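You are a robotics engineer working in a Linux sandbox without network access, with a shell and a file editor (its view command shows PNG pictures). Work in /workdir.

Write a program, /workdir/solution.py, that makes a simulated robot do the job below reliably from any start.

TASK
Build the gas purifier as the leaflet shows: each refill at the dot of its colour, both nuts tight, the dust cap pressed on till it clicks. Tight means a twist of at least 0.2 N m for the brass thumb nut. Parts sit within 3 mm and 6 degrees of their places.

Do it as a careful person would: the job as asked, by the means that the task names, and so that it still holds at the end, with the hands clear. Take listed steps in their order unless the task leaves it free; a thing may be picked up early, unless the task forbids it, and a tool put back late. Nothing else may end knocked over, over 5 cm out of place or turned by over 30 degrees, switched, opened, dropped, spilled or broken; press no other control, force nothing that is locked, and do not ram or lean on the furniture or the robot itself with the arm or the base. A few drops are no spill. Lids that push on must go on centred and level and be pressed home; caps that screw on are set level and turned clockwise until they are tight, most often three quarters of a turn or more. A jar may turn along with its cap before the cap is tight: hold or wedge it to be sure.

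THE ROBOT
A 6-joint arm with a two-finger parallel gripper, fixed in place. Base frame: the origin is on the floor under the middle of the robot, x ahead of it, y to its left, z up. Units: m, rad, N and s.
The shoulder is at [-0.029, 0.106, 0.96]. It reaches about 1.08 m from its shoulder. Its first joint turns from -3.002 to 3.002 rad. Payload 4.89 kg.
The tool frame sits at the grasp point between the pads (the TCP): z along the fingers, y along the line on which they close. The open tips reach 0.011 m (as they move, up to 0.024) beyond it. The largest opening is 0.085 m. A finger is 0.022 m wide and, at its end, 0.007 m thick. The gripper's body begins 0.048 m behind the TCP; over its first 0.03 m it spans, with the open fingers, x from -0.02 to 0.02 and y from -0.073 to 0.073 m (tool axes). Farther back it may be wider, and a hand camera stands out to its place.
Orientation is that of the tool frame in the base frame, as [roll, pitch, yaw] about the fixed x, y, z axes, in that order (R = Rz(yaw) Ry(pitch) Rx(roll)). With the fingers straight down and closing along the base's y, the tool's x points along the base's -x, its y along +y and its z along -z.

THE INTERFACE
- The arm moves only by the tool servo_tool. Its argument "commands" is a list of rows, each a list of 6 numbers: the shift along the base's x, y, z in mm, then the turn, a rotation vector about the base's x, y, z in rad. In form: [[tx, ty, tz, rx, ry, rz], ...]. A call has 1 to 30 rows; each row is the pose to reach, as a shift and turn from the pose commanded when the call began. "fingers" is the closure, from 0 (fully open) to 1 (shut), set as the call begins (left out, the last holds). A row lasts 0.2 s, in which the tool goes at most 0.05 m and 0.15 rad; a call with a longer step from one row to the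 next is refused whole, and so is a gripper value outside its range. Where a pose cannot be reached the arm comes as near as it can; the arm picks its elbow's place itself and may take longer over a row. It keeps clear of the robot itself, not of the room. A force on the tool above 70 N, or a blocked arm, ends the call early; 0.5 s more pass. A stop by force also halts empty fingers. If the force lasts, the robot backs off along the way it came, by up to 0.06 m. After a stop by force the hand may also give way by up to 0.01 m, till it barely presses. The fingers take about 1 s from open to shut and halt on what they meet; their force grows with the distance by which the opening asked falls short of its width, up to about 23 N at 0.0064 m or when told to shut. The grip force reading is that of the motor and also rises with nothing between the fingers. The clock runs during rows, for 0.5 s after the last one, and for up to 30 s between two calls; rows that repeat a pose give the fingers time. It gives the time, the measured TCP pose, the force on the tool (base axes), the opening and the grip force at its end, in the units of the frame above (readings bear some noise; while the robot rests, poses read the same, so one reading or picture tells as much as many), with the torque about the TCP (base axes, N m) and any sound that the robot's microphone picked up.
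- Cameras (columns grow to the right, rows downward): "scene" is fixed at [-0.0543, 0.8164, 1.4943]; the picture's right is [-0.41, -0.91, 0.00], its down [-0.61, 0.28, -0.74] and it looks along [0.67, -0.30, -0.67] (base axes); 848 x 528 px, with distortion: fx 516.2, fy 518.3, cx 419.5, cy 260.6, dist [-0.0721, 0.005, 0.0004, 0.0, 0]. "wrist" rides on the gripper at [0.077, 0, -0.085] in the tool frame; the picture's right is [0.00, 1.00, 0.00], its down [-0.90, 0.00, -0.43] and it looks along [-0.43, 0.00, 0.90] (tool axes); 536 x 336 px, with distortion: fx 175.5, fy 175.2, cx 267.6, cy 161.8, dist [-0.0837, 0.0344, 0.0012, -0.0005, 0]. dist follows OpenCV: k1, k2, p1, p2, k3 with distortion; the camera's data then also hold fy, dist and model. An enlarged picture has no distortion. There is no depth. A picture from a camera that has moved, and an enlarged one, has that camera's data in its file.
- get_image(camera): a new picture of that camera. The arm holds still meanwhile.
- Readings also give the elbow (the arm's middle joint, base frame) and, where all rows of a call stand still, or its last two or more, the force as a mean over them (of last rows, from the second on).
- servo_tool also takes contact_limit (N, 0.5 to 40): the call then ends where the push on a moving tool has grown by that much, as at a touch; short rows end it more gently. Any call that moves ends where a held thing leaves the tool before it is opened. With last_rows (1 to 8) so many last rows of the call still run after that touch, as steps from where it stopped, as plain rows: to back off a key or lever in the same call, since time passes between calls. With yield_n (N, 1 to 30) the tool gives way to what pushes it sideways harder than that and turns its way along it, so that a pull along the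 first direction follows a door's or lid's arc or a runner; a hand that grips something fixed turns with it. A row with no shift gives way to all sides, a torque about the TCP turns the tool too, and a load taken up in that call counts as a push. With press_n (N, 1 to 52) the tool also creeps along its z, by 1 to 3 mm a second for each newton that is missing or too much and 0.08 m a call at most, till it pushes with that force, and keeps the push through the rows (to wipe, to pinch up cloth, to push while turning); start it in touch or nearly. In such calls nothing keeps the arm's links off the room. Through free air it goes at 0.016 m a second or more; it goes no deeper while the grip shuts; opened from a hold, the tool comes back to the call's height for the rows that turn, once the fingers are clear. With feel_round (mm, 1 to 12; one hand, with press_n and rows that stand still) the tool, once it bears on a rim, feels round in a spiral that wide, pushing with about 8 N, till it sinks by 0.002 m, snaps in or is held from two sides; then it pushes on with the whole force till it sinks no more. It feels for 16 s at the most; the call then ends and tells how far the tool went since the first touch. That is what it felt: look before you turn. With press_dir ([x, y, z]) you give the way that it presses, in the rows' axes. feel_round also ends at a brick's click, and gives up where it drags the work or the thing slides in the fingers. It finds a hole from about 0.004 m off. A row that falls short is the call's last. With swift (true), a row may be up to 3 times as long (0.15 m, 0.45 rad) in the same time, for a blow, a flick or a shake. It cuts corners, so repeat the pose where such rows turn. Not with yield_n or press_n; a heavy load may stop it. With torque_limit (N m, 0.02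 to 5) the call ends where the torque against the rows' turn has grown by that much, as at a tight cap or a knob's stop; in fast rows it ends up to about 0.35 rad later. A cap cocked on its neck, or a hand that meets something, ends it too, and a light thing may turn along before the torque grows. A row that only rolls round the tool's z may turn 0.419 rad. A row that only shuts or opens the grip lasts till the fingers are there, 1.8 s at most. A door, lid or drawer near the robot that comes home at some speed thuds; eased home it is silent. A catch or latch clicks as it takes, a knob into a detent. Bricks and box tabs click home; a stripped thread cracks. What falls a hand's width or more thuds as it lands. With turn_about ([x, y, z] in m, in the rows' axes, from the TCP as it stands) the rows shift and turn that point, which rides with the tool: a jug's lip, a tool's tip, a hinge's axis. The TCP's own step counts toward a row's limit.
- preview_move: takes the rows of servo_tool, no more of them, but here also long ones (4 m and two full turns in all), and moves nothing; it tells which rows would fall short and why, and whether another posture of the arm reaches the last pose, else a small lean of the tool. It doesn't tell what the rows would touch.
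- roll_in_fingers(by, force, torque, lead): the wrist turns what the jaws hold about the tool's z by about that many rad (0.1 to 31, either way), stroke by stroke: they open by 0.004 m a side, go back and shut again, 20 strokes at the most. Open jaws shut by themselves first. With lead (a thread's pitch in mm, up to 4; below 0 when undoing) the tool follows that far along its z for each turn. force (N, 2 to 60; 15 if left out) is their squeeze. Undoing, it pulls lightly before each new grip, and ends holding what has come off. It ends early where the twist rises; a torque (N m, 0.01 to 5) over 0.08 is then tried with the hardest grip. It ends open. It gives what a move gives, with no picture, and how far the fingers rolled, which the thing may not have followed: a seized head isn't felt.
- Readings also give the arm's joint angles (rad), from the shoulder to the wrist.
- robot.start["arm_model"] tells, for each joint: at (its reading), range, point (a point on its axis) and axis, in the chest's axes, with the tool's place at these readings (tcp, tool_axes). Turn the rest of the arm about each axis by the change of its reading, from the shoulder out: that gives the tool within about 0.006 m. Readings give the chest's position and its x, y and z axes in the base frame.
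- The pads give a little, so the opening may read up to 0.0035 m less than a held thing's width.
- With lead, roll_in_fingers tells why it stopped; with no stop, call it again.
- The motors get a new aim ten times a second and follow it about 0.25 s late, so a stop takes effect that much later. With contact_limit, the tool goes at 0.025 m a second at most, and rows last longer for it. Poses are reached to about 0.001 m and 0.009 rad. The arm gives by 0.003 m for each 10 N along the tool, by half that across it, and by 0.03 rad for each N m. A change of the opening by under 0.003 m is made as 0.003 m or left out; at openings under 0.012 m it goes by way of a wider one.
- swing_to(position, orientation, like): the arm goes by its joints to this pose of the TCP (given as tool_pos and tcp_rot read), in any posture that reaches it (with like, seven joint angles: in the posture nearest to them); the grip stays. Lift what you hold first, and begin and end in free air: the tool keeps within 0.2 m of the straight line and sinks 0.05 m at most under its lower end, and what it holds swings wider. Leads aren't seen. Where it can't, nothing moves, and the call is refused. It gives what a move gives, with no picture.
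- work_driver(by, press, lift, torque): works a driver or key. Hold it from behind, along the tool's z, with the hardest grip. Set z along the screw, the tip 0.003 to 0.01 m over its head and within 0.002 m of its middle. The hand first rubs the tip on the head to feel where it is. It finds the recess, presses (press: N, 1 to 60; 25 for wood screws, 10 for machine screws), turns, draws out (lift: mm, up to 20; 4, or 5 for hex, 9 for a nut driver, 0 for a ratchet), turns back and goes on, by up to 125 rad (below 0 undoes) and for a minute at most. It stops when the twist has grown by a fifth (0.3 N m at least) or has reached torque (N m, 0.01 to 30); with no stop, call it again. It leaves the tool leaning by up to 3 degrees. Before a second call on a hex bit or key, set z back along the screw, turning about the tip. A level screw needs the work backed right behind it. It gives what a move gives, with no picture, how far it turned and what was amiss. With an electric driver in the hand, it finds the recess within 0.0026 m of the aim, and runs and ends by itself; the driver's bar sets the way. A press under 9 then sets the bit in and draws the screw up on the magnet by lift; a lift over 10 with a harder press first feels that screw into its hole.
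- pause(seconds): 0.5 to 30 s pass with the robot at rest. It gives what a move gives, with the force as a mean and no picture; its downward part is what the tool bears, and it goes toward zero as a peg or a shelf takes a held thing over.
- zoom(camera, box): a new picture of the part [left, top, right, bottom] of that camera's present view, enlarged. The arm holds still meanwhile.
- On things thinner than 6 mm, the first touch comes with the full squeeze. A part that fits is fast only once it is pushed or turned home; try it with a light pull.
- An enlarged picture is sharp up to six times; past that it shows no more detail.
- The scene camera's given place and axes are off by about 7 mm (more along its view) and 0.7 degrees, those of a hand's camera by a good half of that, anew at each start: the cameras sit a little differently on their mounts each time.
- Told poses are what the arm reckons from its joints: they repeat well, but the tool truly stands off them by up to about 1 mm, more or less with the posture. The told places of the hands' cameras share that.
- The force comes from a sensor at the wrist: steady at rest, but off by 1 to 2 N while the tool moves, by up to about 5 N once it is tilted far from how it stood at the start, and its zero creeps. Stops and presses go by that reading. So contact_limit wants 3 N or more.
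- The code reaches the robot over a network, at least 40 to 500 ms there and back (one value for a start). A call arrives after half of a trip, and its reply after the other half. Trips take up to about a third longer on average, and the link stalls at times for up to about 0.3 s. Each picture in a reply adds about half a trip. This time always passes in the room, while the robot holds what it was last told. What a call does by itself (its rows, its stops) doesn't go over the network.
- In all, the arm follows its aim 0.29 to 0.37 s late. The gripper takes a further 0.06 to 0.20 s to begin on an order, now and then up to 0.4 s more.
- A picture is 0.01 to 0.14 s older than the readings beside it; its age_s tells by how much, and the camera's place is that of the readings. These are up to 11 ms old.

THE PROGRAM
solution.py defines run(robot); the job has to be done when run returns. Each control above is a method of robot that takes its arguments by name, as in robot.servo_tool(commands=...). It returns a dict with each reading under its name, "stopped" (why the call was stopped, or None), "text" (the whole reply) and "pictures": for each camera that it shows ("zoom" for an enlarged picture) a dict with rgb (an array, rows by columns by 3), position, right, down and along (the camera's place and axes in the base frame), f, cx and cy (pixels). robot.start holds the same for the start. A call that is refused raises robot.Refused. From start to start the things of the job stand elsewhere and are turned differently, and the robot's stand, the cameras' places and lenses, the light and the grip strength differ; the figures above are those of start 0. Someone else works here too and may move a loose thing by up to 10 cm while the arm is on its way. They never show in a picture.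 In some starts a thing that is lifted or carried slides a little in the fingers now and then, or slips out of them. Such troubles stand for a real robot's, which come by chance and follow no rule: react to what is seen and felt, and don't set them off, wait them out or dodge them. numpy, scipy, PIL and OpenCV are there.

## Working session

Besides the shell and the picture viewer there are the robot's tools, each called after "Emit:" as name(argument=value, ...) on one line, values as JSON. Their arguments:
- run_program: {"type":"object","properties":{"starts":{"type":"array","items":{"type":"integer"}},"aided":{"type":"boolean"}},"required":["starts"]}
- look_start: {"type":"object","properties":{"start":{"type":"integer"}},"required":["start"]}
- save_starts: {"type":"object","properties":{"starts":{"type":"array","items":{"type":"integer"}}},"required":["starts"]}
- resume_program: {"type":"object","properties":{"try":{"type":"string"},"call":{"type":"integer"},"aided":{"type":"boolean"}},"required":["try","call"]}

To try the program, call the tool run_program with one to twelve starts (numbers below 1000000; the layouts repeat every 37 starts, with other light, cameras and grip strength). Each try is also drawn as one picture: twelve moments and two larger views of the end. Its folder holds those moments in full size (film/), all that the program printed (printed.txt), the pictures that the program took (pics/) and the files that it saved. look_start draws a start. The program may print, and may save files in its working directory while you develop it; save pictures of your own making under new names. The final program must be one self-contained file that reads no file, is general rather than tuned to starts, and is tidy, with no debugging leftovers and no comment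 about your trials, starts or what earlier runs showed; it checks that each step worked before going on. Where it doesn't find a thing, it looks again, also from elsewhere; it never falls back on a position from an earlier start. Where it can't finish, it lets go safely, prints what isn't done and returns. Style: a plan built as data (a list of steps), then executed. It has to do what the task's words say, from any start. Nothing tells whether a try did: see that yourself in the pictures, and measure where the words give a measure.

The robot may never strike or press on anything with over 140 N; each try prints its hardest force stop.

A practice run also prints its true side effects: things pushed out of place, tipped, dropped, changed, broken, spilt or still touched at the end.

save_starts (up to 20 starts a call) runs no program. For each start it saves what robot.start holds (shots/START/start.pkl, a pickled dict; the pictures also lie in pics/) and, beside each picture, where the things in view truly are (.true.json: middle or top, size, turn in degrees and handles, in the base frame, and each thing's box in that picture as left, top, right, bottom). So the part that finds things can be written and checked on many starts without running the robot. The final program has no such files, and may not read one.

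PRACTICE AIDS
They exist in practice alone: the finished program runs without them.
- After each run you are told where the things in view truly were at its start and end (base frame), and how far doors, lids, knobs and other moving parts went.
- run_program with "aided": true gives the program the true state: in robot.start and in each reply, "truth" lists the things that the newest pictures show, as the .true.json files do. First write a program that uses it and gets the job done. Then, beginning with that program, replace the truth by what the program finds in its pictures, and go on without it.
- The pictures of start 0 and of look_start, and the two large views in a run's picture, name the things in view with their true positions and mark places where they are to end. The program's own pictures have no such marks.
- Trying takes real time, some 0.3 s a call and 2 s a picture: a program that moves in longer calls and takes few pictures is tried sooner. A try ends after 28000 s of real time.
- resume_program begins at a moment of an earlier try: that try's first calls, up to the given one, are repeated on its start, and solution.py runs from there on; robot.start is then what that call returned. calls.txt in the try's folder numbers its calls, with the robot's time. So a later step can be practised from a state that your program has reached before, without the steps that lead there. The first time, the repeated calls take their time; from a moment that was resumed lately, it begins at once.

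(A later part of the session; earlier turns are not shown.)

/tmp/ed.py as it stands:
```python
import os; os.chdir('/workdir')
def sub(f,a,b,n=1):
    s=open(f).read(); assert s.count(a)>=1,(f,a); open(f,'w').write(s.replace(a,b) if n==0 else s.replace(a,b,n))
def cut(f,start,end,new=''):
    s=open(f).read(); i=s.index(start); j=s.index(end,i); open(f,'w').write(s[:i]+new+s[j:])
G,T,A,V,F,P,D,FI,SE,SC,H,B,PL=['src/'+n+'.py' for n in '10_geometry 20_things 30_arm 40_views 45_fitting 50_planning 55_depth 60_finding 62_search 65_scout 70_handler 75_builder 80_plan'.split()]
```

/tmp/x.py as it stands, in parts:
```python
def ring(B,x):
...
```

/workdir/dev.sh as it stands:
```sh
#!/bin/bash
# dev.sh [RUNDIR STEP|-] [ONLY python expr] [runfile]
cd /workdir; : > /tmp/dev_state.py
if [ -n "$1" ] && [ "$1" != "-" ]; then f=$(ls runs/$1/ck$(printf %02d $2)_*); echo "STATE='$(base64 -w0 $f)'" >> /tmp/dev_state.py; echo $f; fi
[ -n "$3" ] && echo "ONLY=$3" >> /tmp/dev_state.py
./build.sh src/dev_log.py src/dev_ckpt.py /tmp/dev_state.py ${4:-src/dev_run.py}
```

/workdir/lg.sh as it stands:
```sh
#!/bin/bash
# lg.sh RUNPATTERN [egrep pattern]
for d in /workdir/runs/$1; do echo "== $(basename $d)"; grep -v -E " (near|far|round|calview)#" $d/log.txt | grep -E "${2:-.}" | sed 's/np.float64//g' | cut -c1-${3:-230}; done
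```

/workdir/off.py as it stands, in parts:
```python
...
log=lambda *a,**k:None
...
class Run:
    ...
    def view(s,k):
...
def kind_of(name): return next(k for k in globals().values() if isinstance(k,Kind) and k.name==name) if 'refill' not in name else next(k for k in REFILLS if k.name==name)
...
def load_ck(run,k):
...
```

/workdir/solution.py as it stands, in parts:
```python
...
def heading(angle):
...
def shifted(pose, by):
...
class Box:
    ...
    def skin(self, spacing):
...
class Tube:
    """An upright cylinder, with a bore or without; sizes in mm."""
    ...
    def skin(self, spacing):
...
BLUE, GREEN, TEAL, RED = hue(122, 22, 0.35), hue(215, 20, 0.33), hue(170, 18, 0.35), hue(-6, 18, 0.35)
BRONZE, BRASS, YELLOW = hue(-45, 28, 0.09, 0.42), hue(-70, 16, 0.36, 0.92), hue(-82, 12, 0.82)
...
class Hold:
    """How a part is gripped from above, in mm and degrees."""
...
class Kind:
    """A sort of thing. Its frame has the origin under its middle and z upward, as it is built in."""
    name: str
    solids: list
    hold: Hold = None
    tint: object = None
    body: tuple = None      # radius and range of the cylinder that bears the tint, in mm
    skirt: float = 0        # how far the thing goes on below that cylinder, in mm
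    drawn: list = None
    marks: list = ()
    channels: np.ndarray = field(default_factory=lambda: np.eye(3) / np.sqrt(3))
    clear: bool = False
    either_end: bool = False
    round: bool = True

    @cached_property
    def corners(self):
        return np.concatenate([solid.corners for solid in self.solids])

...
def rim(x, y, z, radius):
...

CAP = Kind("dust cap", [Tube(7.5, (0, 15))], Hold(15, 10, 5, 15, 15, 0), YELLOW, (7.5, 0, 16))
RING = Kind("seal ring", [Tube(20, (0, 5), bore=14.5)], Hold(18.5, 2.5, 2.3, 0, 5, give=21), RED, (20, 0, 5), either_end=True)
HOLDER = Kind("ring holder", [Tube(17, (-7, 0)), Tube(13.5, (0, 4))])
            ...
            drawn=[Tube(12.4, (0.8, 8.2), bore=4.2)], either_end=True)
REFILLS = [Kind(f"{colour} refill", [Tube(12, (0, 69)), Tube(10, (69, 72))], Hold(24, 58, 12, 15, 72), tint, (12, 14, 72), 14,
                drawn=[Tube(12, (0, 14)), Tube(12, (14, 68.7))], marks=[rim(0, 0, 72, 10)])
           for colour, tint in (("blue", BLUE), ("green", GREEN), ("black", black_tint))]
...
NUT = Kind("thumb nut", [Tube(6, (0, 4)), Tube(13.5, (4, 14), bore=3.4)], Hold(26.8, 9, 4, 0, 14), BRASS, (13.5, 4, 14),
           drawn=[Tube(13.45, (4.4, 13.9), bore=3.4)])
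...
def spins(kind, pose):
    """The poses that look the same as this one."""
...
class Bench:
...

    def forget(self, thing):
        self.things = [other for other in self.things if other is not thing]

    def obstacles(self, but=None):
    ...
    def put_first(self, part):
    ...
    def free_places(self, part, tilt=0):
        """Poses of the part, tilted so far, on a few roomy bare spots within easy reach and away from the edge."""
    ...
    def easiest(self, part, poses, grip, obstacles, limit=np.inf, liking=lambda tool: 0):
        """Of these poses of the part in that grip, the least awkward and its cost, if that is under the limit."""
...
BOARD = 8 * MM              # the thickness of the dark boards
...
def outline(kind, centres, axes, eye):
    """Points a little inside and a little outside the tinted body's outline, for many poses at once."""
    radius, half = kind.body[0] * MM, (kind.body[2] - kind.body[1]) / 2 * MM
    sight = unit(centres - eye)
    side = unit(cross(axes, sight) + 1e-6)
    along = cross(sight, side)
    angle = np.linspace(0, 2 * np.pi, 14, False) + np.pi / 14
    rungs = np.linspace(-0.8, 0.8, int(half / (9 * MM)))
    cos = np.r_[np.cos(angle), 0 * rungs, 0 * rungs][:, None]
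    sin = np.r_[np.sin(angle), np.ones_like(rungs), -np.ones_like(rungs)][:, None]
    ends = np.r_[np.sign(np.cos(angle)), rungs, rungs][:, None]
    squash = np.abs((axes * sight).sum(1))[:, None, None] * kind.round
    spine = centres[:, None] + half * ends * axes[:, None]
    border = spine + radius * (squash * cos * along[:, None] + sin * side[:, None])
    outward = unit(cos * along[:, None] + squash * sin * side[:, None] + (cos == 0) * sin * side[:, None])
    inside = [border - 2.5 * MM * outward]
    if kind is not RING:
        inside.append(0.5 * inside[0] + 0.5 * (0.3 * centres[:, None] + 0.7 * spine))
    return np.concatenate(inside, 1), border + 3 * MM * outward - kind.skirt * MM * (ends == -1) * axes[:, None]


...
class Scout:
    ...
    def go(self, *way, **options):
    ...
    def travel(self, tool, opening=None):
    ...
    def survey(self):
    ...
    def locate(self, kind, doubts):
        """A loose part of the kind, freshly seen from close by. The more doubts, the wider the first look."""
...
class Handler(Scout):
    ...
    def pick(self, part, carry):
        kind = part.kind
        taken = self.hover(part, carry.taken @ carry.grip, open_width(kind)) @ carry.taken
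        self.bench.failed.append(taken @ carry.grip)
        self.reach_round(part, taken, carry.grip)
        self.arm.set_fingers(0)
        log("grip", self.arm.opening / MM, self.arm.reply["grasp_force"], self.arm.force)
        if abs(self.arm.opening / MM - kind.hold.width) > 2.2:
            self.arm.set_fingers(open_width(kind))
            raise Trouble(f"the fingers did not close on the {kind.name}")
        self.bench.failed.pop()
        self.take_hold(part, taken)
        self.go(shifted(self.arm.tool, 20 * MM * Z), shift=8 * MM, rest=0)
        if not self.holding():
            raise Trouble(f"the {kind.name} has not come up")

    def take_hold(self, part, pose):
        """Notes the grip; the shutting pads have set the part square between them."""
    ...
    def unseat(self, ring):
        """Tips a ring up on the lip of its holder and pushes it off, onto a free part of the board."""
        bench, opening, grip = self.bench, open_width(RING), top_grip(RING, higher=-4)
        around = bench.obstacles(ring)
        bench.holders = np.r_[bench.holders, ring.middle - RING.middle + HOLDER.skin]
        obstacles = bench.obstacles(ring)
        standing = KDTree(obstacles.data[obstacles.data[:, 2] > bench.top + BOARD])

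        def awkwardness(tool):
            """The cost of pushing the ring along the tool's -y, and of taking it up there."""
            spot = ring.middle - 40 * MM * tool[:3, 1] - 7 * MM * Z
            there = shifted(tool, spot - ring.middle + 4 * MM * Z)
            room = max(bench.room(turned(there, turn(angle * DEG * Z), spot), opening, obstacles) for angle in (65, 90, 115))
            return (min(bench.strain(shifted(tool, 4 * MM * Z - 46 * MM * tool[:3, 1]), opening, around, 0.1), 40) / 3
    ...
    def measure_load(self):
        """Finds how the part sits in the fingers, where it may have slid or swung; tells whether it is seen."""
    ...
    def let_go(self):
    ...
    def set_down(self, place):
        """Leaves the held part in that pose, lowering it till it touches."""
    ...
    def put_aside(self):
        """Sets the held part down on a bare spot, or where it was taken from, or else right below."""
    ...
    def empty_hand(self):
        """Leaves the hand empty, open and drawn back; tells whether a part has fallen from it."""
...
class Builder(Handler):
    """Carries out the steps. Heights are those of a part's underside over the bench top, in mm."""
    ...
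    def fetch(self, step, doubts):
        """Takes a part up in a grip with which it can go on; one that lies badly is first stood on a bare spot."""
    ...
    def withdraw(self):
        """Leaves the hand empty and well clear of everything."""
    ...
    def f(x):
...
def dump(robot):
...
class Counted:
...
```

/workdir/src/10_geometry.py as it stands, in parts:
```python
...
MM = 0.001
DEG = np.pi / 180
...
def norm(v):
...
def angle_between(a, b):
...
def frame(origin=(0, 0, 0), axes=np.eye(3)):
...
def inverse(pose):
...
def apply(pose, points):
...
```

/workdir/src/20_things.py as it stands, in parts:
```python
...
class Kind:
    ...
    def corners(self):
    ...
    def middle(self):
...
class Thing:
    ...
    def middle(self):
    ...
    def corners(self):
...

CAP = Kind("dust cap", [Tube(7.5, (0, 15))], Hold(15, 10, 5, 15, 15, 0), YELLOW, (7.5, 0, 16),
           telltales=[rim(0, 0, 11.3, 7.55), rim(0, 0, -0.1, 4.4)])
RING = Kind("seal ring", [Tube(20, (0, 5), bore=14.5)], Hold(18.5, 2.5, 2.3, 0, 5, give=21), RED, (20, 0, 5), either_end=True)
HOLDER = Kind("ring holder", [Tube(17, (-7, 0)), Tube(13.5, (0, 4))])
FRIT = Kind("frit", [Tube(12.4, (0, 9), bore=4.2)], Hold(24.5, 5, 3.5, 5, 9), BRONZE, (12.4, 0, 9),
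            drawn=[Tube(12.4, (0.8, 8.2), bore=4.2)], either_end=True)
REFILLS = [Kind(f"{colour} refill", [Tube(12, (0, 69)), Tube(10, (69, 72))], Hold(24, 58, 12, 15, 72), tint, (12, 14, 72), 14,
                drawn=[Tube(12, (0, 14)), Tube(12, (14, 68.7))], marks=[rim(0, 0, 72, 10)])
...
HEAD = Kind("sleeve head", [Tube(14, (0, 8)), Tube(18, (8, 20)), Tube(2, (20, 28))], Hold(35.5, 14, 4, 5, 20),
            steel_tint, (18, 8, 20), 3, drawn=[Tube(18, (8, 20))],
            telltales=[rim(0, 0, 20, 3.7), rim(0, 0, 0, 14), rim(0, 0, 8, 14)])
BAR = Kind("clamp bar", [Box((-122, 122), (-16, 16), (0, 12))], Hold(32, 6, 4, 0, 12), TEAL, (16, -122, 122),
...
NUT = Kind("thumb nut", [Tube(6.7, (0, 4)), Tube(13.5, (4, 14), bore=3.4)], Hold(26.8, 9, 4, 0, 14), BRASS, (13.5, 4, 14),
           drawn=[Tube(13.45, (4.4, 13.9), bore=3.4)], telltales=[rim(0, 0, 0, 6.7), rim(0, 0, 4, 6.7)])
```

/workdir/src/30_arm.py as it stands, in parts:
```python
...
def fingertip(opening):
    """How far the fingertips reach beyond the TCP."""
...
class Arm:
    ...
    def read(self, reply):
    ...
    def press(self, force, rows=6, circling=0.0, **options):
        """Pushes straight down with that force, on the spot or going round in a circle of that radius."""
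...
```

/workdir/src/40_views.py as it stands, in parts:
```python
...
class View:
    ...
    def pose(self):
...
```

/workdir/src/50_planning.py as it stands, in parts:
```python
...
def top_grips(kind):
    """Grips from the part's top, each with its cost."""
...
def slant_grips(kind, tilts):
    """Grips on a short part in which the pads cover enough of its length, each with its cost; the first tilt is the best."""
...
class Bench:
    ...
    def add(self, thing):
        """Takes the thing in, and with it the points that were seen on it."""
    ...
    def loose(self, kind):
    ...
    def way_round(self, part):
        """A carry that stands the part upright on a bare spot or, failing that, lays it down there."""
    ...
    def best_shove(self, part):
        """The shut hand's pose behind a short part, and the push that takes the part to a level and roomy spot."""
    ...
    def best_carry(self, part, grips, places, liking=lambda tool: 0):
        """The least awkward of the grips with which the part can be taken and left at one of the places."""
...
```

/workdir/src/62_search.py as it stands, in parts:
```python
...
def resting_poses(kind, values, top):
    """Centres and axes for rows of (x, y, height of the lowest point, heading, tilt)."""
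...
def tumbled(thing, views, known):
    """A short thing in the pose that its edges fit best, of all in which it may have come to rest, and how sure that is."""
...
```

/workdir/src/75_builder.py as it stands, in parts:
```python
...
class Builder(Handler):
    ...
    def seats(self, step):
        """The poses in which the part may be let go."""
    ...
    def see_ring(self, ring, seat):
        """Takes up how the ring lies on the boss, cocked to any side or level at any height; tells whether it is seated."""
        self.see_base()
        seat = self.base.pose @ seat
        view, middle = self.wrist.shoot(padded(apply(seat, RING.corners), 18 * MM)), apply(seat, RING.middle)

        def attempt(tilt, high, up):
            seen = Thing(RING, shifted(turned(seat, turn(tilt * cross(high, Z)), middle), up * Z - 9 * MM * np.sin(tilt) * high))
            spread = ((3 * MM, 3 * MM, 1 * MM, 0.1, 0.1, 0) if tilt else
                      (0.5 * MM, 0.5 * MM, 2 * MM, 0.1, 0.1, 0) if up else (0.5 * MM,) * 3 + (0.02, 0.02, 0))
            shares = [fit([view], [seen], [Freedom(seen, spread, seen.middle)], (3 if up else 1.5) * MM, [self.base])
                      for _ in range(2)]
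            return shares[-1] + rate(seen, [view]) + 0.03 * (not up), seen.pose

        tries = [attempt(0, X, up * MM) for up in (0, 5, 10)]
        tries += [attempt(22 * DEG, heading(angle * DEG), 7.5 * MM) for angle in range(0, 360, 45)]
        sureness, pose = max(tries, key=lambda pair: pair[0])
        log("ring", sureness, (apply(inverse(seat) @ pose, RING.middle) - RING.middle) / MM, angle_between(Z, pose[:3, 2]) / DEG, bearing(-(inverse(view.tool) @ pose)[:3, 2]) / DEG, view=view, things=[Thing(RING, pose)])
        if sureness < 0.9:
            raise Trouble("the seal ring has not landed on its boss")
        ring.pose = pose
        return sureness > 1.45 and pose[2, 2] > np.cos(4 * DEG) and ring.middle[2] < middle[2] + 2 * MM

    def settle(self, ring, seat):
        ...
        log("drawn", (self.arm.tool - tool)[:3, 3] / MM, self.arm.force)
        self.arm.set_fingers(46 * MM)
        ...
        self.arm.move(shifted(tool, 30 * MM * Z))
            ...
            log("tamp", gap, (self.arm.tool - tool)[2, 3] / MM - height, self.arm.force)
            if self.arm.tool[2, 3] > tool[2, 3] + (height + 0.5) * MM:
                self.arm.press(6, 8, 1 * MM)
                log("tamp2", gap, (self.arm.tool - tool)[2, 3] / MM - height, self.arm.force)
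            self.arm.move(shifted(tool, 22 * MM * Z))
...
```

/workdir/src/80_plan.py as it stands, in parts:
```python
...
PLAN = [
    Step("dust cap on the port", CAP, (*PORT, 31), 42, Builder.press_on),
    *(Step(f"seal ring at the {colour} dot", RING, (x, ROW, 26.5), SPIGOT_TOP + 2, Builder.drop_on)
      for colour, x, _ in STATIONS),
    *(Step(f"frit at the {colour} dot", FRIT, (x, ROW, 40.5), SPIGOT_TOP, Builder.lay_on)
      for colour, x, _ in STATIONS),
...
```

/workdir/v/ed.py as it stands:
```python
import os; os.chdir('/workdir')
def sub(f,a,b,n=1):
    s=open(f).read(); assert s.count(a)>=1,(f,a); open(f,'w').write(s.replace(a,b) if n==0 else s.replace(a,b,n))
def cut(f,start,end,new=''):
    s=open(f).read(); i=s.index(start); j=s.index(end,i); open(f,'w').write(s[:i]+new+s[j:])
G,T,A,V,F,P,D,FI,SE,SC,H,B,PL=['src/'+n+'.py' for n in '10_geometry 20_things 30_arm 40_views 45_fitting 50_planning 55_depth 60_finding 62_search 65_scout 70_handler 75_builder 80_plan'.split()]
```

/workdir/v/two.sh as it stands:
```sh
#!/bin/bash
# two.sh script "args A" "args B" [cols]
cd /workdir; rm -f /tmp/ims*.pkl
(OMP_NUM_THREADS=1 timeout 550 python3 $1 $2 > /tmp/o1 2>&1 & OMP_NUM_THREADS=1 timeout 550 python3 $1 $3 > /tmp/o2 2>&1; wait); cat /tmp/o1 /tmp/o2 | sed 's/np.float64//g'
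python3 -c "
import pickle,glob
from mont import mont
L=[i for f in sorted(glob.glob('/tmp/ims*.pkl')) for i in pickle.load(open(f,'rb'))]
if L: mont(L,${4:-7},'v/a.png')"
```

View /workdir/v/a.png

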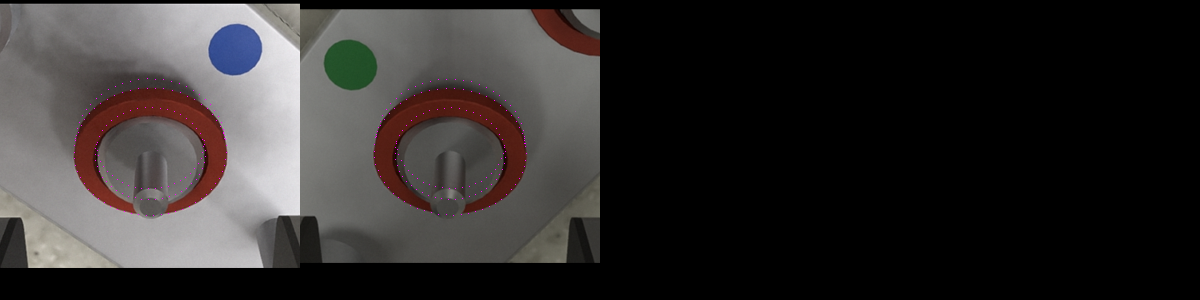

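```bash
cd /workdir && cat > /tmp/e.py <<'EOF'
exec(open('/workdir/v/ed.py').read())
sub(B,"sureness > 1.45 and","sureness > 1.55 and")
sub(B,'''            if self.arm.tool[2, 3] > tool[2, 3] + (height + 0.5) * MM:
                self.arm.press(6, 8, 1 * MM)
                log("tamp2"''','''            for force in 6, 8:
                if self.arm.tool[2, 3] > tool[2, 3] + (height + 0.5) * MM:
                    self.arm.press(force, 8, 1 * MM)
                    log("tamp2"''')
EOF
python3 /tmp/e.py; cat > v/t.py <<'EOF'
import os; os.chdir('/workdir')
exec(open('off.py').read())
def desc(c,part):
    return c and ('cost %.1f tilt %d hands %s left %.1f centre %s'%(c.cost,round(np.arctan2(c.grip[0,2],-c.grip[2,2])/DEG),[round(angle_between(-Z,(p@c.grip)[:3,2])/DEG) for p in (c.taken,c.left)],c.left[2,2],np.round(apply(inverse(c.grip),part.kind.centre)/MM-[0,0,fingertip(part.kind.hold.width*MM)/MM],1)))
def trial(b,part,name):
    bench=b.bench; step=next(s for s in PLAN if s.kind is part.kind); t0=time.time()
    c=bench.best_carry(part,top_grips(part.kind),b.seats(step),b.blindness); t1=time.time()
    print(name,part.kind.name,round(angle_between(Z,part.pose[:3,2])/DEG),'direct',desc(c,part),'%.1fs'%(t1-t0))
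    if not c:
        c=bench.way_round(part); t2=time.time(); print('     stage',desc(c,part),'%.1fs'%(t2-t1))
        s=bench.best_shove(part); print('     shove',s and (np.round((s[0][:3,3]-part.middle)/MM),np.round(s[1]/MM)),'%.1fs'%(time.time()-t2))
for n in map(int,sys.argv[1:]):
    if n==14:
        b=load_ck('047_start14',3); trial(b,b.bench.loose(RING)[0],'14'); continue
    R=Run(f'046_start{n}'); top=R.base.pose[2,3]-.001
    for e in R.log:
        if e['tag']=='odd':
            b=load_ck(f'046_start{n}',0); p=[Thing(kind_of(nm),p) for nm,p in e['things']][0]; kind=p.kind
            vs=[R.view(e['view']-d) for d in (2,1,0)]
            b.bench.things=[t for t in b.bench.things if not(t.kind is kind and norm(t.middle-p.middle)<.02)]
            su,t=tumbled(p,vs,b.bench.things); b.bench.add(t)
            if t.pose[2,2]<.99: trial(b,t,f"{n}:{e['view']} {su:.2f}")
            elif n in (9,26):
                tilt=153 if kind is HEAD else 180
                c,a=resting_poses(kind,np.array([[*t.middle[:2],t.corners[:,2].min()-top,1,tilt*DEG]]),top); t.pose=frame(c[0]-a[0]@kind.centre,a[0]); trial(b,t,f"{n}:{e['view']} inverted")
EOF
v/two.sh v/t.py "3 19 14" "9 26"
```

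```text
3:45 1.11 frit 52 direct cost 4.8 tilt -5 hands [47, 5] left 1.0 centre [ 0.  0. -3.] 5.3s
3:51 1.01 sleeve head 27 direct cost 0.7 tilt 0 hands [27, 0] left 1.0 centre [ 0.  0. -4.] 3.5s
3:54 1.02 sleeve head 30 direct None 0.8s
     stage cost 0.0 tilt -45 hands [15, 45] left 1.0 centre [ 0.  0. -7.] 0.4s
     shove (array([30., 17., 18.]), array([-23., -14.,   0.])) 3.7s
3:63 1.24 thumb nut 41 direct None 2.3s
     stage cost 3.4 tilt 45 hands [4, 45] left 1.0 centre [-0.  0. -4.] 1.2s
     shove (array([  7., -28.,  27.]), array([-7., 26.,  0.])) 0.9s
19:44 1.20 frit 89 direct None 0.0s
     stage cost 1.5 tilt -45 hands [46, 45] left 1.0 centre [ 0.  0. -4.] 1.4s
     shove (array([-22.,   0.,  23.]), array([27.,  0.,  0.])) 1.1s
19:47 1.11 dust cap 87 direct None 2.0s
     stage cost 2.6 tilt 45 hands [42, 45] left 1.0 centre [ 4.  0. -4.] 0.5s
     shove (array([-21., -12.,  23.]), array([23., 13.,  0.])) 1.2s
14 seal ring 18 direct None 2.0s
     stage None 0.1s
     shove (array([ 0., 36., 27.]), array([ -0., -42.,   0.])) 0.7s
9:45 1.24 frit 35 direct cost 1.1 tilt 5 hands [30, 5] left 1.0 centre [-0.  0. -3.] 5.2s
9:48 1.05 sleeve head 26 direct None 4.2s
     stage cost 4.2 tilt -25 hands [6, 25] left 1.0 centre [-0.  0. -7.] 3.9s
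     shove (array([30., 17., 20.]), array([-36., -21.,   0.])) 3.9s
9:51 1.17 sleeve head 11 direct cost 0.9 tilt -5 hands [6, 5] left 1.0 centre [-0.  0. -4.] 0.4s
9:54 inverted dust cap 180 direct None 2.5s
     stage cost 11.9 tilt 135 hands [45, 45] left 0.0 centre [ 8.  0. -2.] 4.5s
     shove None 0.0s
9:57 inverted thumb nut 180 direct None 2.8s
     stage cost 5.8 tilt -120 hands [60, 30] left 0.0 centre [-8.  0. -4.] 2.2s
     shove None 0.0s
9:60 1.08 thumb nut 94 direct None 0.0s
     stage cost 13.4 tilt 45 hands [51, 45] left 1.0 centre [ 8.  0. -4.] 1.7s
     shove None 0.9s
26:45 inverted frit 180 direct cost 4.1 tilt 5 hands [5, 5] left 1.0 centre [-0.  0. -3.] 0.5s
26:48 1.19 dust cap 89 direct None 0.0s
     stage cost 0.5 tilt -90 hands [1, 0] left 0.0 centre [ 0.  0. -7.] 1.2s
     shove (array([-25.,   7.,  24.]), array([26., -7.,  0.])) 0.6s
26:51 inverted thumb nut 180 direct None 0.0s
     stage cost 9.6 tilt 135 hands [45, 45] left 0.0 centre [ 8.  0. -4.] 6.2s
     shove None 0.0s
26:54 inverted thumb nut 180 direct None 0.0s
     stage cost 8.4 tilt 135 hands [45, 45] left 0.0 centre [ 8.  0. -4.] 4.6s
     shove None 0.0s
```

```bash
cd /workdir && cat > /tmp/e.py <<'EOF'
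exec(open('/workdir/v/ed.py').read())
cut(T,'CAP = Kind("dust cap"','REFILLS = [','''CAP = Kind("dust cap", [Tube(7.5, (0, 15))], Hold(15, 10, 5, 15, 15, 0), YELLOW, (7.5, 0, 16),
           telltales=[rim(0, 0, 11.3, 7.55), rim(0, 0, -0.1, 4.4)], holder=[Tube(2.5, (0, 8))])
RING = Kind("seal ring", [Tube(20, (0, 5), bore=14.5)], Hold(18.5, 2.5, 2.3, 0, 5, give=21), RED, (20, 0, 5),
            holder=[Tube(17, (-7, 0)), Tube(13.5, (0, 4))], either_end=True)
FRIT = Kind("frit", [Tube(12.4, (0, 9), bore=4.2)], Hold(24.5, 5, 3.5, 5, 9), BRONZE, (12.4, 0, 9),
            drawn=[Tube(12.4, (0.8, 8.2), bore=4.2)], holder=[Tube(7, (-6, 0)), Tube(3, (0, 5))], either_end=True)
''')
sub(T,"rim(0, 0, 8, 14)])","rim(0, 0, 8, 14)], holder=[Tube(16, (0, 3))])")
sub(T,"telltales=[rim(0, 0, 0, 6.7), rim(0, 0, 4, 6.7)])","telltales=[rim(0, 0, 0, 6.7), rim(0, 0, 4, 6.7)],\n           holder=[Tube(2.5, (0, 8))])")
sub(T,"    channels: np.ndarray","    holder: list = ()       # what it first sits on, on its board\n    channels: np.ndarray")
sub(P,'''    def forget(self, thing):''','''    def add_holder(self, part):
        """Takes in the holder under a part that stands on a board."""
        foot = np.r_[part.middle[:2], part.corners[:, 2].min()]
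        if abs(part.pose[2, 2]) > 0.999 and foot[2] > self.top + BOARD / 2:
            self.holders = np.concatenate([self.holders, *(foot + solid.skin(5 * MM) for solid in part.kind.holder)])

    def forget(self, thing):''')
sub(H,"        bench.holders = np.r_[bench.holders, ring.middle - RING.middle + HOLDER.skin]\n","        bench.add_holder(ring)\n")
sub(H,"        self.take_hold(part, taken)\n","        if kind is not RING:\n            self.bench.add_holder(part)\n        self.take_hold(part, taken)\n")
sub(P,"if abs(part.pose[2, 2]) > 0.999 and foot","if abs(part.pose[2, 2]) > np.cos(5 * DEG) and foot")
EOF
python3 /tmp/e.py; python3 - <<'EOF'
import json,glob
D={}
for n in range(37):
    J=json.load(open(glob.glob(f'/workdir/shots/{n}/**/*scene.true.json',recursive=True)[0])); J=J if isinstance(J,list) else J['things']
    D[n]=[t for t in J if 'base' in t['name']][0]['centre'][:2]
open('/workdir/src/dev_layout.py','w').write('BASES=%r\ndef layout(B): return min(BASES,key=lambda n:norm(np.array(BASES[n])-B.base.middle[:2]))\n'%D)
EOF
cat > src/dev_x.py <<'EOF'

def force_pose(B,kind,tilt):
    bench=B.bench
    for _ in range(3):
        part=B.locate(kind,0); now=angle_between(Z,part.pose[:3,2])/DEG
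        if abs(now-tilt)<30: log('posed',kind.name,now); return
        goal=90 if abs(now-tilt)>125 else tilt; mid=round((now+goal)/2)
        c=bench.best_carry(part,slant_grips(kind,(mid,mid+10,mid-10)),bench.free_places(part,goal)[::1 if goal==90 else 7])
        log('force',kind.name,now,goal,c and c.cost)
        if not c: return
        B.pick(part,c); B.set_down(c.left)
def hold_and_return(B,step):
    for _ in range(4):
        try:
            B.fetch(step,0); B.go(shifted(B.arm.tool,.1*Z)); B.measure_load(); log('HELD',step.kind.name); B.put_aside(); return
        except Trouble as e: log('TROUBLE',e); B.empty_hand()
def drop_ring(B,step,where,rng):
    bench=B.bench; B.fetch(step,0); ring=B.load; obs=bench.obstacles(ring); h=.012
    if where=='edge':
        t=KDTree(bench.boards[:,:2]); n=np.array([len(x) for x in t.query_ball_point(bench.boards[:,:2],.021)]); P_=bench.boards[(n>24)&(n<34)]
        P_=P_[np.argsort(norm(P_-ring.middle))][:300:10]; spots=[np.r_[p[:2],bench.top+.014] for p in P_]
    elif where=='plate': spots=[apply(B.base.pose,np.array([x,y,34])*MM) for x,y in ((-30,-20),(30,-20),(-30,82),(30,82),(0,82))]
    elif where=='on': spots=[apply(B.base.pose,np.array([x,y,66])*MM) for x,y in ((30,8),(-30,8),(30,60))]
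    elif where=='frit': spots=[t.middle+.016*Z+.014*heading(rng.uniform(0,6.3)) for t in bench.loose(FRIT)]
    elif where=='tall': spots=[t.middle*[1,1,0]+(bench.top+.085)*Z+.034*heading(rng.uniform(0,6.3)) for k in REFILLS for t in bench.loose(k)]
    for s in spots:
        pl,_=bench.easiest(ring,spins(RING,frame(s)),B.grip,obs)
        if pl is not None: break
    log('DROP',where,pl is not None,s/MM)
    if pl is None: return B.put_aside()
    B.travel(pl@B.grip); B.let_go(); ring.pose=shifted(ring.pose,(bench.top+.008-ring.pose[2,3])*Z)
def run(robot):
    import traceback
    B=Builder(Counted(robot,robot.start)); ROBOT[0]=B; rng=np.random.default_rng(1)
    def guarded(f,*a):
        try: f(*a)
        except Trouble as e: log('FAILED',e); B.empty_hand()
    try:
        B.survey(); n=layout(B); log('layout',n)
        if n in (1,5):
            if n==5: guarded(force_pose,B,CAP,180)
            else: guarded(force_pose,B,CAP,90)
            log('STEP',0); guarded(B.carry_out,PLAN[0])
            if n==5: guarded(force_pose,B,NUT,180)
            else: B.bench.put_first(min(B.bench.loose(NUT),key=lambda t:abs(t.pose[2,2])))
            log('STEP',17); hold_and_return(B,PLAN[17])
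            if n==1:
                guarded(force_pose,B,HEAD,153); log('STEP',13); hold_and_return(B,PLAN[13])
            guarded(force_pose,B,FRIT,90); log('STEP',4); guarded(B.carry_out,PLAN[4])
        else:
            for k,where in zip((1,2,3),('edge','plate','tall') if n==7 else ('frit','on','edge')):
                guarded(drop_ring,B,PLAN[k],where,rng); log('STEP',k); guarded(B.carry_out,PLAN[k])
    except Exception as e:
        traceback.print_exc(); log('ERROR',repr(e))
    B.withdraw(); dump(B.robot)
EOF
echo "ATTEMPTS=4" > /tmp/a.py; cat src/dev_layout.py src/dev_x.py >> /tmp/a.py; ./dev.sh - - "" /tmp/a.py; python3 -m pyflakes solution.py 2>/dev/null | head
```

```text
(no output)
```

Emit:
run_program(starts=[1,5,7,12], aided=true)

```text
start 1: the program ran to its end; ended at 547 s after 283 calls; force stops 0; side effects: none; picture: runs/048_start1/film.png
truly, at the start (base frame, m): purifier base middle [0.61, 0.444, 0.838], turned 62.0 degrees; red seal ring middle [0.29, 0.66, 0.768], turned -46.0 degrees; bronze frit middle [0.34, 0.709, 0.768], turned -46.0 degrees; blue moisture refill middle [0.527, 0.649, 0.794], turned 17.0 degrees; clear sleeve middle [0.781, 0.565, 0.801], turned -138.0 degrees; sleeve head middle [0.771, 0.325, 0.772], turned -45.0 degrees; red seal ring middle [0.342, 0.606, 0.768], turned -46.0 degrees; bronze frit middle [0.393, 0.655, 0.768], turned -46.0 degrees; green oxygen refill middle [0.463, 0.77, 0.794], turned 170.0 degrees; clear sleeve middle [0.964, 0.375, 0.801], turned -93.0 degrees; sleeve head middle [0.824, 0.272, 0.772], turned -45.0 degrees; red seal ring middle [0.395, 0.552, 0.768], turned -46.0 degrees; bronze frit middle [0.445, 0.601, 0.768], turned -46.0 degrees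; black hydrocarbon refill middle [0.48, 0.711, 0.794], turned -70.0 degrees; clear sleeve middle [0.919, 0.302, 0.809], turned 71.0 degrees; sleeve head middle [0.877, 0.219, 0.772], turned -45.0 degrees
truly, at the end (base frame, m): purifier base middle [0.61, 0.444, 0.838], turned 62.0 degrees; red seal ring middle [0.29, 0.66, 0.768], turned -46.0 degrees; bronze frit middle [0.34, 0.709, 0.768], turned -46.0 degrees; blue moisture refill middle [0.527, 0.649, 0.794], turned 17.0 degrees; clear sleeve middle [0.781, 0.565, 0.801], turned -138.0 degrees; sleeve head middle [0.674, 0.353, 0.768], turned 180.0 degrees; red seal ring middle [0.342, 0.606, 0.768], turned -46.0 degrees; bronze frit middle [0.393, 0.655, 0.768], turned -46.0 degrees; green oxygen refill middle [0.463, 0.77, 0.794], turned 170.0 degrees; clear sleeve middle [0.964, 0.375, 0.801], turned -93.0 degrees; sleeve head middle [0.513, 0.531, 0.764], turned 108.0 degrees; red seal ring middle [0.395, 0.552, 0.768], turned -46.0 degrees; bronze frit middle [0.582, 0.399, 0.795], turned -30.0 degrees; black hydrocarbon refill middle [0.48, 0.711, 0.794], turned -70.0 degrees; clear sleeve middle [0.919, 0.302, 0.809], turned 72.0 degrees; sleeve head middle [0.877, 0.219, 0.772], turned -45.0 degrees

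start 5: the program ran to its end; ended at 574 s after 302 calls; force stops 0; side effects: pur frit2 on the floor; picture: runs/048_start5/film.png
truly, at the start (base frame, m): purifier base middle [0.472, 0.536, 0.838], turned -24.0 degrees; red seal ring middle [0.148, 0.735, 0.768], turned -45.0 degrees; bronze frit middle [0.198, 0.785, 0.768], turned -45.0 degrees; blue moisture refill middle [0.388, 0.713, 0.794], turned 122.0 degrees; clear sleeve middle [0.624, 0.624, 0.801], turned 1.0 degrees; sleeve head middle [0.629, 0.396, 0.772], turned -45.0 degrees; red seal ring middle [0.202, 0.682, 0.768], turned -45.0 degrees; bronze frit middle [0.251, 0.732, 0.768], turned -45.0 degrees; green oxygen refill middle [0.298, 0.878, 0.794], turned 31.0 degrees; clear sleeve middle [0.759, 0.425, 0.809], turned -22.0 degrees; sleeve head middle [0.682, 0.343, 0.772], turned -45.0 degrees; red seal ring middle [0.255, 0.629, 0.768], turned -45.0 degrees; bronze frit middle [0.304, 0.679, 0.768], turned -45.0 degrees; black hydrocarbon refill middle [0.339, 0.808, 0.794], turned 15.0 degrees; clear sleeve middle [0.656, 0.552, 0.801], turned -46.0 degrees; sleeve head middle [0.735, 0.29, 0.772], turned -45.0 degrees
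truly, at the end (base frame, m): purifier base middle [0.472, 0.535, 0.838], turned -24.0 degrees; red seal ring middle [0.148, 0.735, 0.768], turned -45.0 degrees; bronze frit middle [0.198, 0.785, 0.768], turned -45.0 degrees; blue moisture refill middle [0.388, 0.713, 0.794], turned 122.0 degrees; clear sleeve middle [0.624, 0.624, 0.801], turned 1.0 degrees; sleeve head middle [0.629, 0.396, 0.772], turned -45.0 degrees; red seal ring middle [0.202, 0.682, 0.768], turned -45.0 degrees; bronze frit middle [0.425, 0.559, 0.795], turned -28.0 degrees; green oxygen refill middle [0.298, 0.878, 0.794], turned 31.0 degrees; clear sleeve middle [0.759, 0.425, 0.809], turned -22.0 degrees; red seal ring middle [0.255, 0.629, 0.768], turned -45.0 degrees; bronze frit middle [0.447, 0.295, 0.012], turned 148.0 degrees; black hydrocarbon refill middle [0.339, 0.808, 0.794], turned 15.0 degrees; clear sleeve middle [0.656, 0.552, 0.801], turned -46.0 degrees; sleeve head middle [0.735, 0.29, 0.772], turned -45.0 degrees; teal clamp bar middle [0.629, 0.168, 0.761], turned 129.0 degrees

start 7: the program ran to its end; ended at 425 s after 244 calls; force stops 0; side effects: none; picture: runs/048_start7/film.png
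truly, at the start (base frame, m): purifier base middle [0.534, 0.521, 0.838], turned -86.0 degrees; red seal ring middle [0.224, 0.73, 0.768], turned -42.0 degrees; bronze frit middle [0.271, 0.782, 0.768], turned -42.0 degrees; blue moisture refill middle [0.435, 0.827, 0.794], turned -4.0 degrees; clear sleeve middle [0.938, 0.247, 0.801], turned -9.0 degrees; sleeve head middle [0.747, 0.412, 0.772], turned -154.0 degrees; red seal ring middle [0.28, 0.68, 0.768], turned -42.0 degrees; bronze frit middle [0.327, 0.732, 0.768], turned -42.0 degrees; green oxygen refill middle [0.371, 0.84, 0.794], turned 47.0 degrees; clear sleeve middle [0.862, 0.463, 0.801], turned 7.0 degrees; sleeve head middle [0.726, 0.356, 0.772], turned 40.0 degrees; red seal ring middle [0.336, 0.63, 0.768], turned -42.0 degrees; bronze frit middle [0.383, 0.682, 0.768], turned -42.0 degrees; black hydrocarbon refill middle [0.387, 0.799, 0.794], turned -42.0 degrees; clear sleeve middle [0.947, 0.375, 0.801], turned 21.0 degrees; sleeve head middle [0.836, 0.32, 0.772], turned 170.0 degrees
truly, at the end (base frame, m): purifier base middle [0.534, 0.521, 0.838], turned -86.0 degrees; red seal ring middle [0.542, 0.455, 0.779], turned -16.0 degrees; bronze frit middle [0.272, 0.782, 0.768], turned -42.0 degrees; blue moisture refill middle [0.435, 0.827, 0.794], turned -4.0 degrees; clear sleeve middle [0.938, 0.247, 0.801], turned -9.0 degrees; sleeve head middle [0.747, 0.412, 0.772], turned -154.0 degrees; red seal ring middle [0.538, 0.515, 0.779], turned 14.0 degrees; bronze frit middle [0.328, 0.732, 0.768], turned -42.0 degrees; green oxygen refill middle [0.372, 0.84, 0.794], turned 47.0 degrees; clear sleeve middle [0.862, 0.463, 0.801], turned 7.0 degrees; sleeve head middle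 [0.726, 0.356, 0.772], turned 40.0 degrees; red seal ring middle [0.534, 0.574, 0.779], turned 36.0 degrees; bronze frit middle [0.383, 0.682, 0.768], turned -42.0 degrees; black hydrocarbon refill middle [0.388, 0.799, 0.794], turned -42.0 degrees; clear sleeve middle [0.947, 0.375, 0.801], turned 21.0 degrees; sleeve head middle [0.836, 0.32, 0.772], turned 170.0 degrees

start 12: the program ran to its end; ended at 906 s after 543 calls; force stops 0; side effects: none; picture: runs/048_start12/film.png
truly, at the start (base frame, m): purifier base middle [0.611, -0.119, 0.838], turned -21.0 degrees; red seal ring middle [0.525, 0.265, 0.768], turned -90.0 degrees; bronze frit middle [0.595, 0.265, 0.768], turned -90.0 degrees; blue moisture refill middle [0.692, 0.079, 0.794], turned -91.0 degrees; clear sleeve middle [0.792, -0.411, 0.801], turned 150.0 degrees; sleeve head middle [0.625, -0.315, 0.772], turned -90.0 degrees; red seal ring middle [0.525, 0.19, 0.768], turned -90.0 degrees; bronze frit middle [0.595, 0.19, 0.768], turned -90.0 degrees; green oxygen refill middle [0.76, 0.355, 0.786], turned -143.0 degrees; clear sleeve middle [0.745, -0.559, 0.801], turned 171.0 degrees; sleeve head middle [0.625, -0.39, 0.772], turned -90.0 degrees; red seal ring middle [0.525, 0.115, 0.768], turned -90.0 degrees; bronze frit middle [0.595, 0.115, 0.768], turned -90.0 degrees; black hydrocarbon refill middle [0.717, 0.195, 0.794], turned -77.0 degrees; clear sleeve middle [0.713, -0.427, 0.809], turned 152.0 degrees; sleeve head middle [0.625, -0.465, 0.772], turned -90.0 degrees
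truly, at the end (base frame, m): purifier base middle [0.611, -0.119, 0.838], turned -21.0 degrees; red seal ring middle [0.619, -0.119, 0.779], turned -152.0 degrees; bronze frit middle [0.587, 0.257, 0.768], turned -93.0 degrees; blue moisture refill middle [0.676, 0.067, 0.794], turned -93.0 degrees; sleeve head middle [0.625, -0.315, 0.772], turned -90.0 degrees; red seal ring middle [0.563, -0.097, 0.779], turned -158.0 degrees; bronze frit middle [0.584, 0.182, 0.768], turned -92.0 degrees; green oxygen refill middle [0.76, 0.355, 0.786], turned -143.0 degrees; sleeve head middle [0.625, -0.39, 0.772], turned -90.0 degrees; red seal ring middle [0.579, 0.104, 0.76], turned -16.0 degrees; bronze frit middle [0.579, 0.106, 0.768], turned -110.0 degrees; black hydrocarbon refill middle [0.706, 0.182, 0.794], turned -79.0 degrees; clear sleeve middle [0.713, -0.427, 0.809], turned 152.0 degrees; sleeve head middle [0.625, -0.465, 0.772], turned -90.0 degrees; teal clamp bar middle [0.445, -0.438, 0.756], turned -91.0 degrees; brass thumb nut middle [0.56, -0.315, 0.765], turned -90.0 degrees
seal ring at the black dot: the fingers did not close on the seal ring
seal ring at the black dot: there is no room to grip the seal ring
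seal ring at the black dot: the fingers did not close on the seal ring
seal ring at the black dot: the fingers did not close on the seal ring
```

```bash
cd /workdir; ./lg.sh '048_start[15]' 'STEP|seek|stage|force|posed|TROUBLE|FAILED|ERROR|HELD|shov|load#|set |heard|down|carry|ends' 150 | grep -v "load#.* 0\.[789]. \[" | sed 's/array//; s/((0.*e)//'
```

```text
== 048_start1
  91.2 ends 40.94 -51.30
  91.2 seek#22 dust cap  [-0.16 -0.11 -0.40] 8.31 0.00
  91.2 force dust cap 0.00 90 6.47
 105.6 down 0.00
 120.6 set 8.50
 131.0 ends 42.32 -7.31
 131.0 seek#27 dust cap  [-0.46 2.27 -3.84] -1.33 89.48
 131.0 posed dust cap 89.48
 131.0 STEP 0
 142.9 ends -5.70 -0.81
 142.9 seek#30 dust cap  [0.83 0.49 0.39] -0.95 89.35
 142.9 stage ((3.94520724547811), 45, [44, 45], (0.9999999999999999), ([453., 445., 757.]), array([ 4.        ,  0.        , 22.70369953]))
 156.0 down 0.00
 163.8 load#33 1.00 [1.00 0.96 0.73 0.60 0.29 0.27] [-0.14 -0.10 0.01] [0.01 -0.11 0.01] 14.80
 168.1 set 10.28
 177.9 ends -0.49 -59.46
 177.9 seek#35 dust cap  [1.80 0.08 -3.84] 0.42 0.00
 177.9 carry 7.50 -15 -110
 190.3 down 0.00
 209.2 heard heard: snap
 212.6 STEP 17
 221.0 ends 8.90 -39.23
 221.0 seek#43 thumb nut  [-0.61 0.57 0.59] -0.71 90.04
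 221.0 stage ((2.926056617666342), 62, [28, 62], (1.0), ([453., 445., 757.]), array([1.73472348e-15, 0.00000000e+00, 2.01586642e+01]))
 239.5 down 0.00
 253.7 set 9.39
 266.2 ends 5.00 -78.18
 266.2 seek#48 thumb nut  [0.09 -0.24 -2.79] 0.71 0.00
 266.2 carry 0.49 0 -100
 272.0 down 0.00
 276.4 HELD thumb nut
 285.6 set 6.44
 295.5 ends 36.77 -57.40
 295.5 seek#54 sleeve head  [-0.20 0.17 -0.09] 9.31 0.00
 295.5 force sleeve head 0.00 90 8.63
 309.9 down 0.00
 324.5 set 5.90
 336.3 ends 7.39 -5.70
 336.3 seek sleeve head not found
 349.1 seek sleeve head not found
 361.9 ends 39.39 -55.80
 361.9 seek#65 sleeve head  [-0.51 0.14 0.41] 9.50 0.00
 361.9 force sleeve head 0.00 90 1.01
 375.4 down 0.00
 381.1 FAILED stopped in row 5: the held thing left the tool; the commanded pose is now the measured one
 383.8 STEP 13
 391.6 ends 41.31 -61.39
 391.6 seek#69 sleeve head  [-3.85 -0.50 3.56] 7.21 57.21
 391.6 carry 12.97 -5 -150
 409.7 down 0.00
 414.1 HELD sleeve head
 427.1 set 7.27
 436.5 seek#75 frit  [-0.43 -0.00 -0.22] 13.99 0.00
 436.5 force frit 0.00 90 0.57
 446.5 down 0.00
 455.1 load#78 0.47 [0.45 0.37 0.28 0.22 0.40 0.39] [0.91 -0.08 0.86] [-0.00 -10.09 -0.00] 24.90
 460.4 set 10.52
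 471.2 seek#80 frit  [0.52 -7.11 -5.11] -0.92 86.75
 471.2 posed frit 86.75
 471.2 STEP 4
 480.5 seek#83 frit  [-0.06 0.10 0.03] -0.92 86.29
 480.5 stage ((1.5932489334476203), -45, [41, 45], (1.0), ([227., 597., 757.]), array([1.30104261e-15, 0.00000000e+00, 2.03134905e+01]))
 492.9 down 0.00
 505.5 set 11.74
 515.6 seek#88 frit  [-0.02 -0.38 -5.67] 0.13 0.00
 515.6 carry 1.23 5 -140
 521.7 down 0.00
== 048_start5
  93.7 ends 29.52 -54.31
  93.7 seek#22 dust cap  [-0.27 0.34 -1.49] 7.89 0.00
  93.7 force dust cap 0.00 90 2.62
 107.1 down 0.00
 123.0 set 10.64
 133.2 ends -29.95 -2.10
 133.2 seek#27 dust cap  [4.31 3.22 -6.58] -1.99 89.02
 133.2 force dust cap 89.02 180 None
 133.2 STEP 0
 147.1 ends -16.81 -2.63
 147.1 seek#30 dust cap  [0.00 -0.01 0.57] -1.44 88.87
 147.1 stage ((5.166730416128797), 55, [34, 55], (1.0), ([401., 412., 758.]), array([ 4.        ,  0.        , 22.70369953]))
 160.8 down 0.00
 168.9 load#33 1.00 [1.00 0.83 0.59 0.50 0.01 0.26] [-0.95 0.18 -0.11] [0.01 -0.05 0.02] 14.80
 173.2 set 9.95
 184.4 ends -3.85 -59.73
 184.4 seek#35 dust cap  [0.95 -0.49 -3.77] 0.28 0.00
 184.4 carry 4.78 -10 -70
 196.3 down 0.00
 213.0 heard heard: snap
 223.5 ends 5.00 -79.40
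 223.5 seek#43 thumb nut  [-0.92 0.42 -0.59] 8.26 0.00
 223.5 force thumb nut 0.00 90 0.70
 234.9 down 0.00
 250.6 set 7.14
 261.0 ends -37.78 -2.76
 261.0 seek#48 thumb nut  [-0.61 -0.82 -1.92] -0.74 89.72
 261.0 force thumb nut 89.72 180 0.00
 273.6 down 0.00
 285.5 set 13.52
 295.7 ends 2.83 4.99
 295.7 seek#53 thumb nut  [0.27 -0.18 -12.17] -4.99 2.93
 295.7 force thumb nut 2.93 90 4.45
 310.2 down 0.00
 323.1 set 6.35
 326.1 STEP 17
 333.3 ends 33.77 11.09
 333.3 seek#58 thumb nut  [-4.70 -2.05 -1.65] -1.73 93.19
 333.3 stage ((0.5015830014190086), -45, [48, 45], (0.9999999999999999), ([471., 372., 758.]), array([-4.        ,  0.        , 17.15866423]))
 346.6 down 0.00
 354.6 load#61 0.63 [0.63 0.29 0.08 0.26 0.26 0.12] [0.19 0.00 -0.08] [-0.00 -0.11 0.00] 26.00
 358.9 set 12.02
 369.3 ends 5.00 -79.40
 369.3 seek#63 thumb nut  [0.48 0.03 -6.00] 0.02 0.00
 369.3 carry 0.05 0 -90
 375.2 down 0.00
 379.6 HELD thumb nut
 389.5 set 5.81
 399.4 seek#69 frit  [-0.46 0.28 0.41] 13.93 0.00
 399.4 force frit 0.00 90 0.50
 410.9 down 0.00
 419.0 load#72 0.61 [0.50 0.41 0.57 0.54 0.61 0.42] [-8.47 -0.00 8.72] [0.00 0.05 -0.00] 23.90
 423.9 set 0.00
 426.6 heard heard: thud, thud
 433.9 seek frit not found
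 443.9 seek frit not found
 451.8 seek#80 frit  [-0.55 0.40 -0.64] 12.69 0.00
 451.8 force frit 0.00 90 0.50
 466.2 down 0.00
 474.3 load#83 0.62 [0.50 0.37 0.56 0.59 0.62 0.62] [-8.53 -0.05 8.13] [0.00 0.09 -0.00] 23.90
 479.2 set 0.00
 489.6 seek#85 frit  [-4.15 -0.10 6.41] -0.16 85.97
 489.6 posed frit 85.97
 489.6 STEP 4
 500.5 seek#88 frit  [0.55 -0.07 -0.51] -0.67 85.99
 500.5 stage ((1.5228114520050258), -45, [41, 45], (1.0), ([455., 384., 758.]), array([1.30104261e-15, 0.00000000e+00, 2.03134905e+01]))
 512.4 down 0.00
 520.2 load#91 0.69 [0.69 0.22 0.28 0.44 0.17 0.04] [0.29 0.08 0.01] [0.00 0.13 -0.00] 24.90
 524.5 set 11.06
 534.8 seek#93 frit  [0.57 0.09 -6.20] -1.09 0.00
 534.8 carry 3.51 0 -130
 541.2 down 0.00
```

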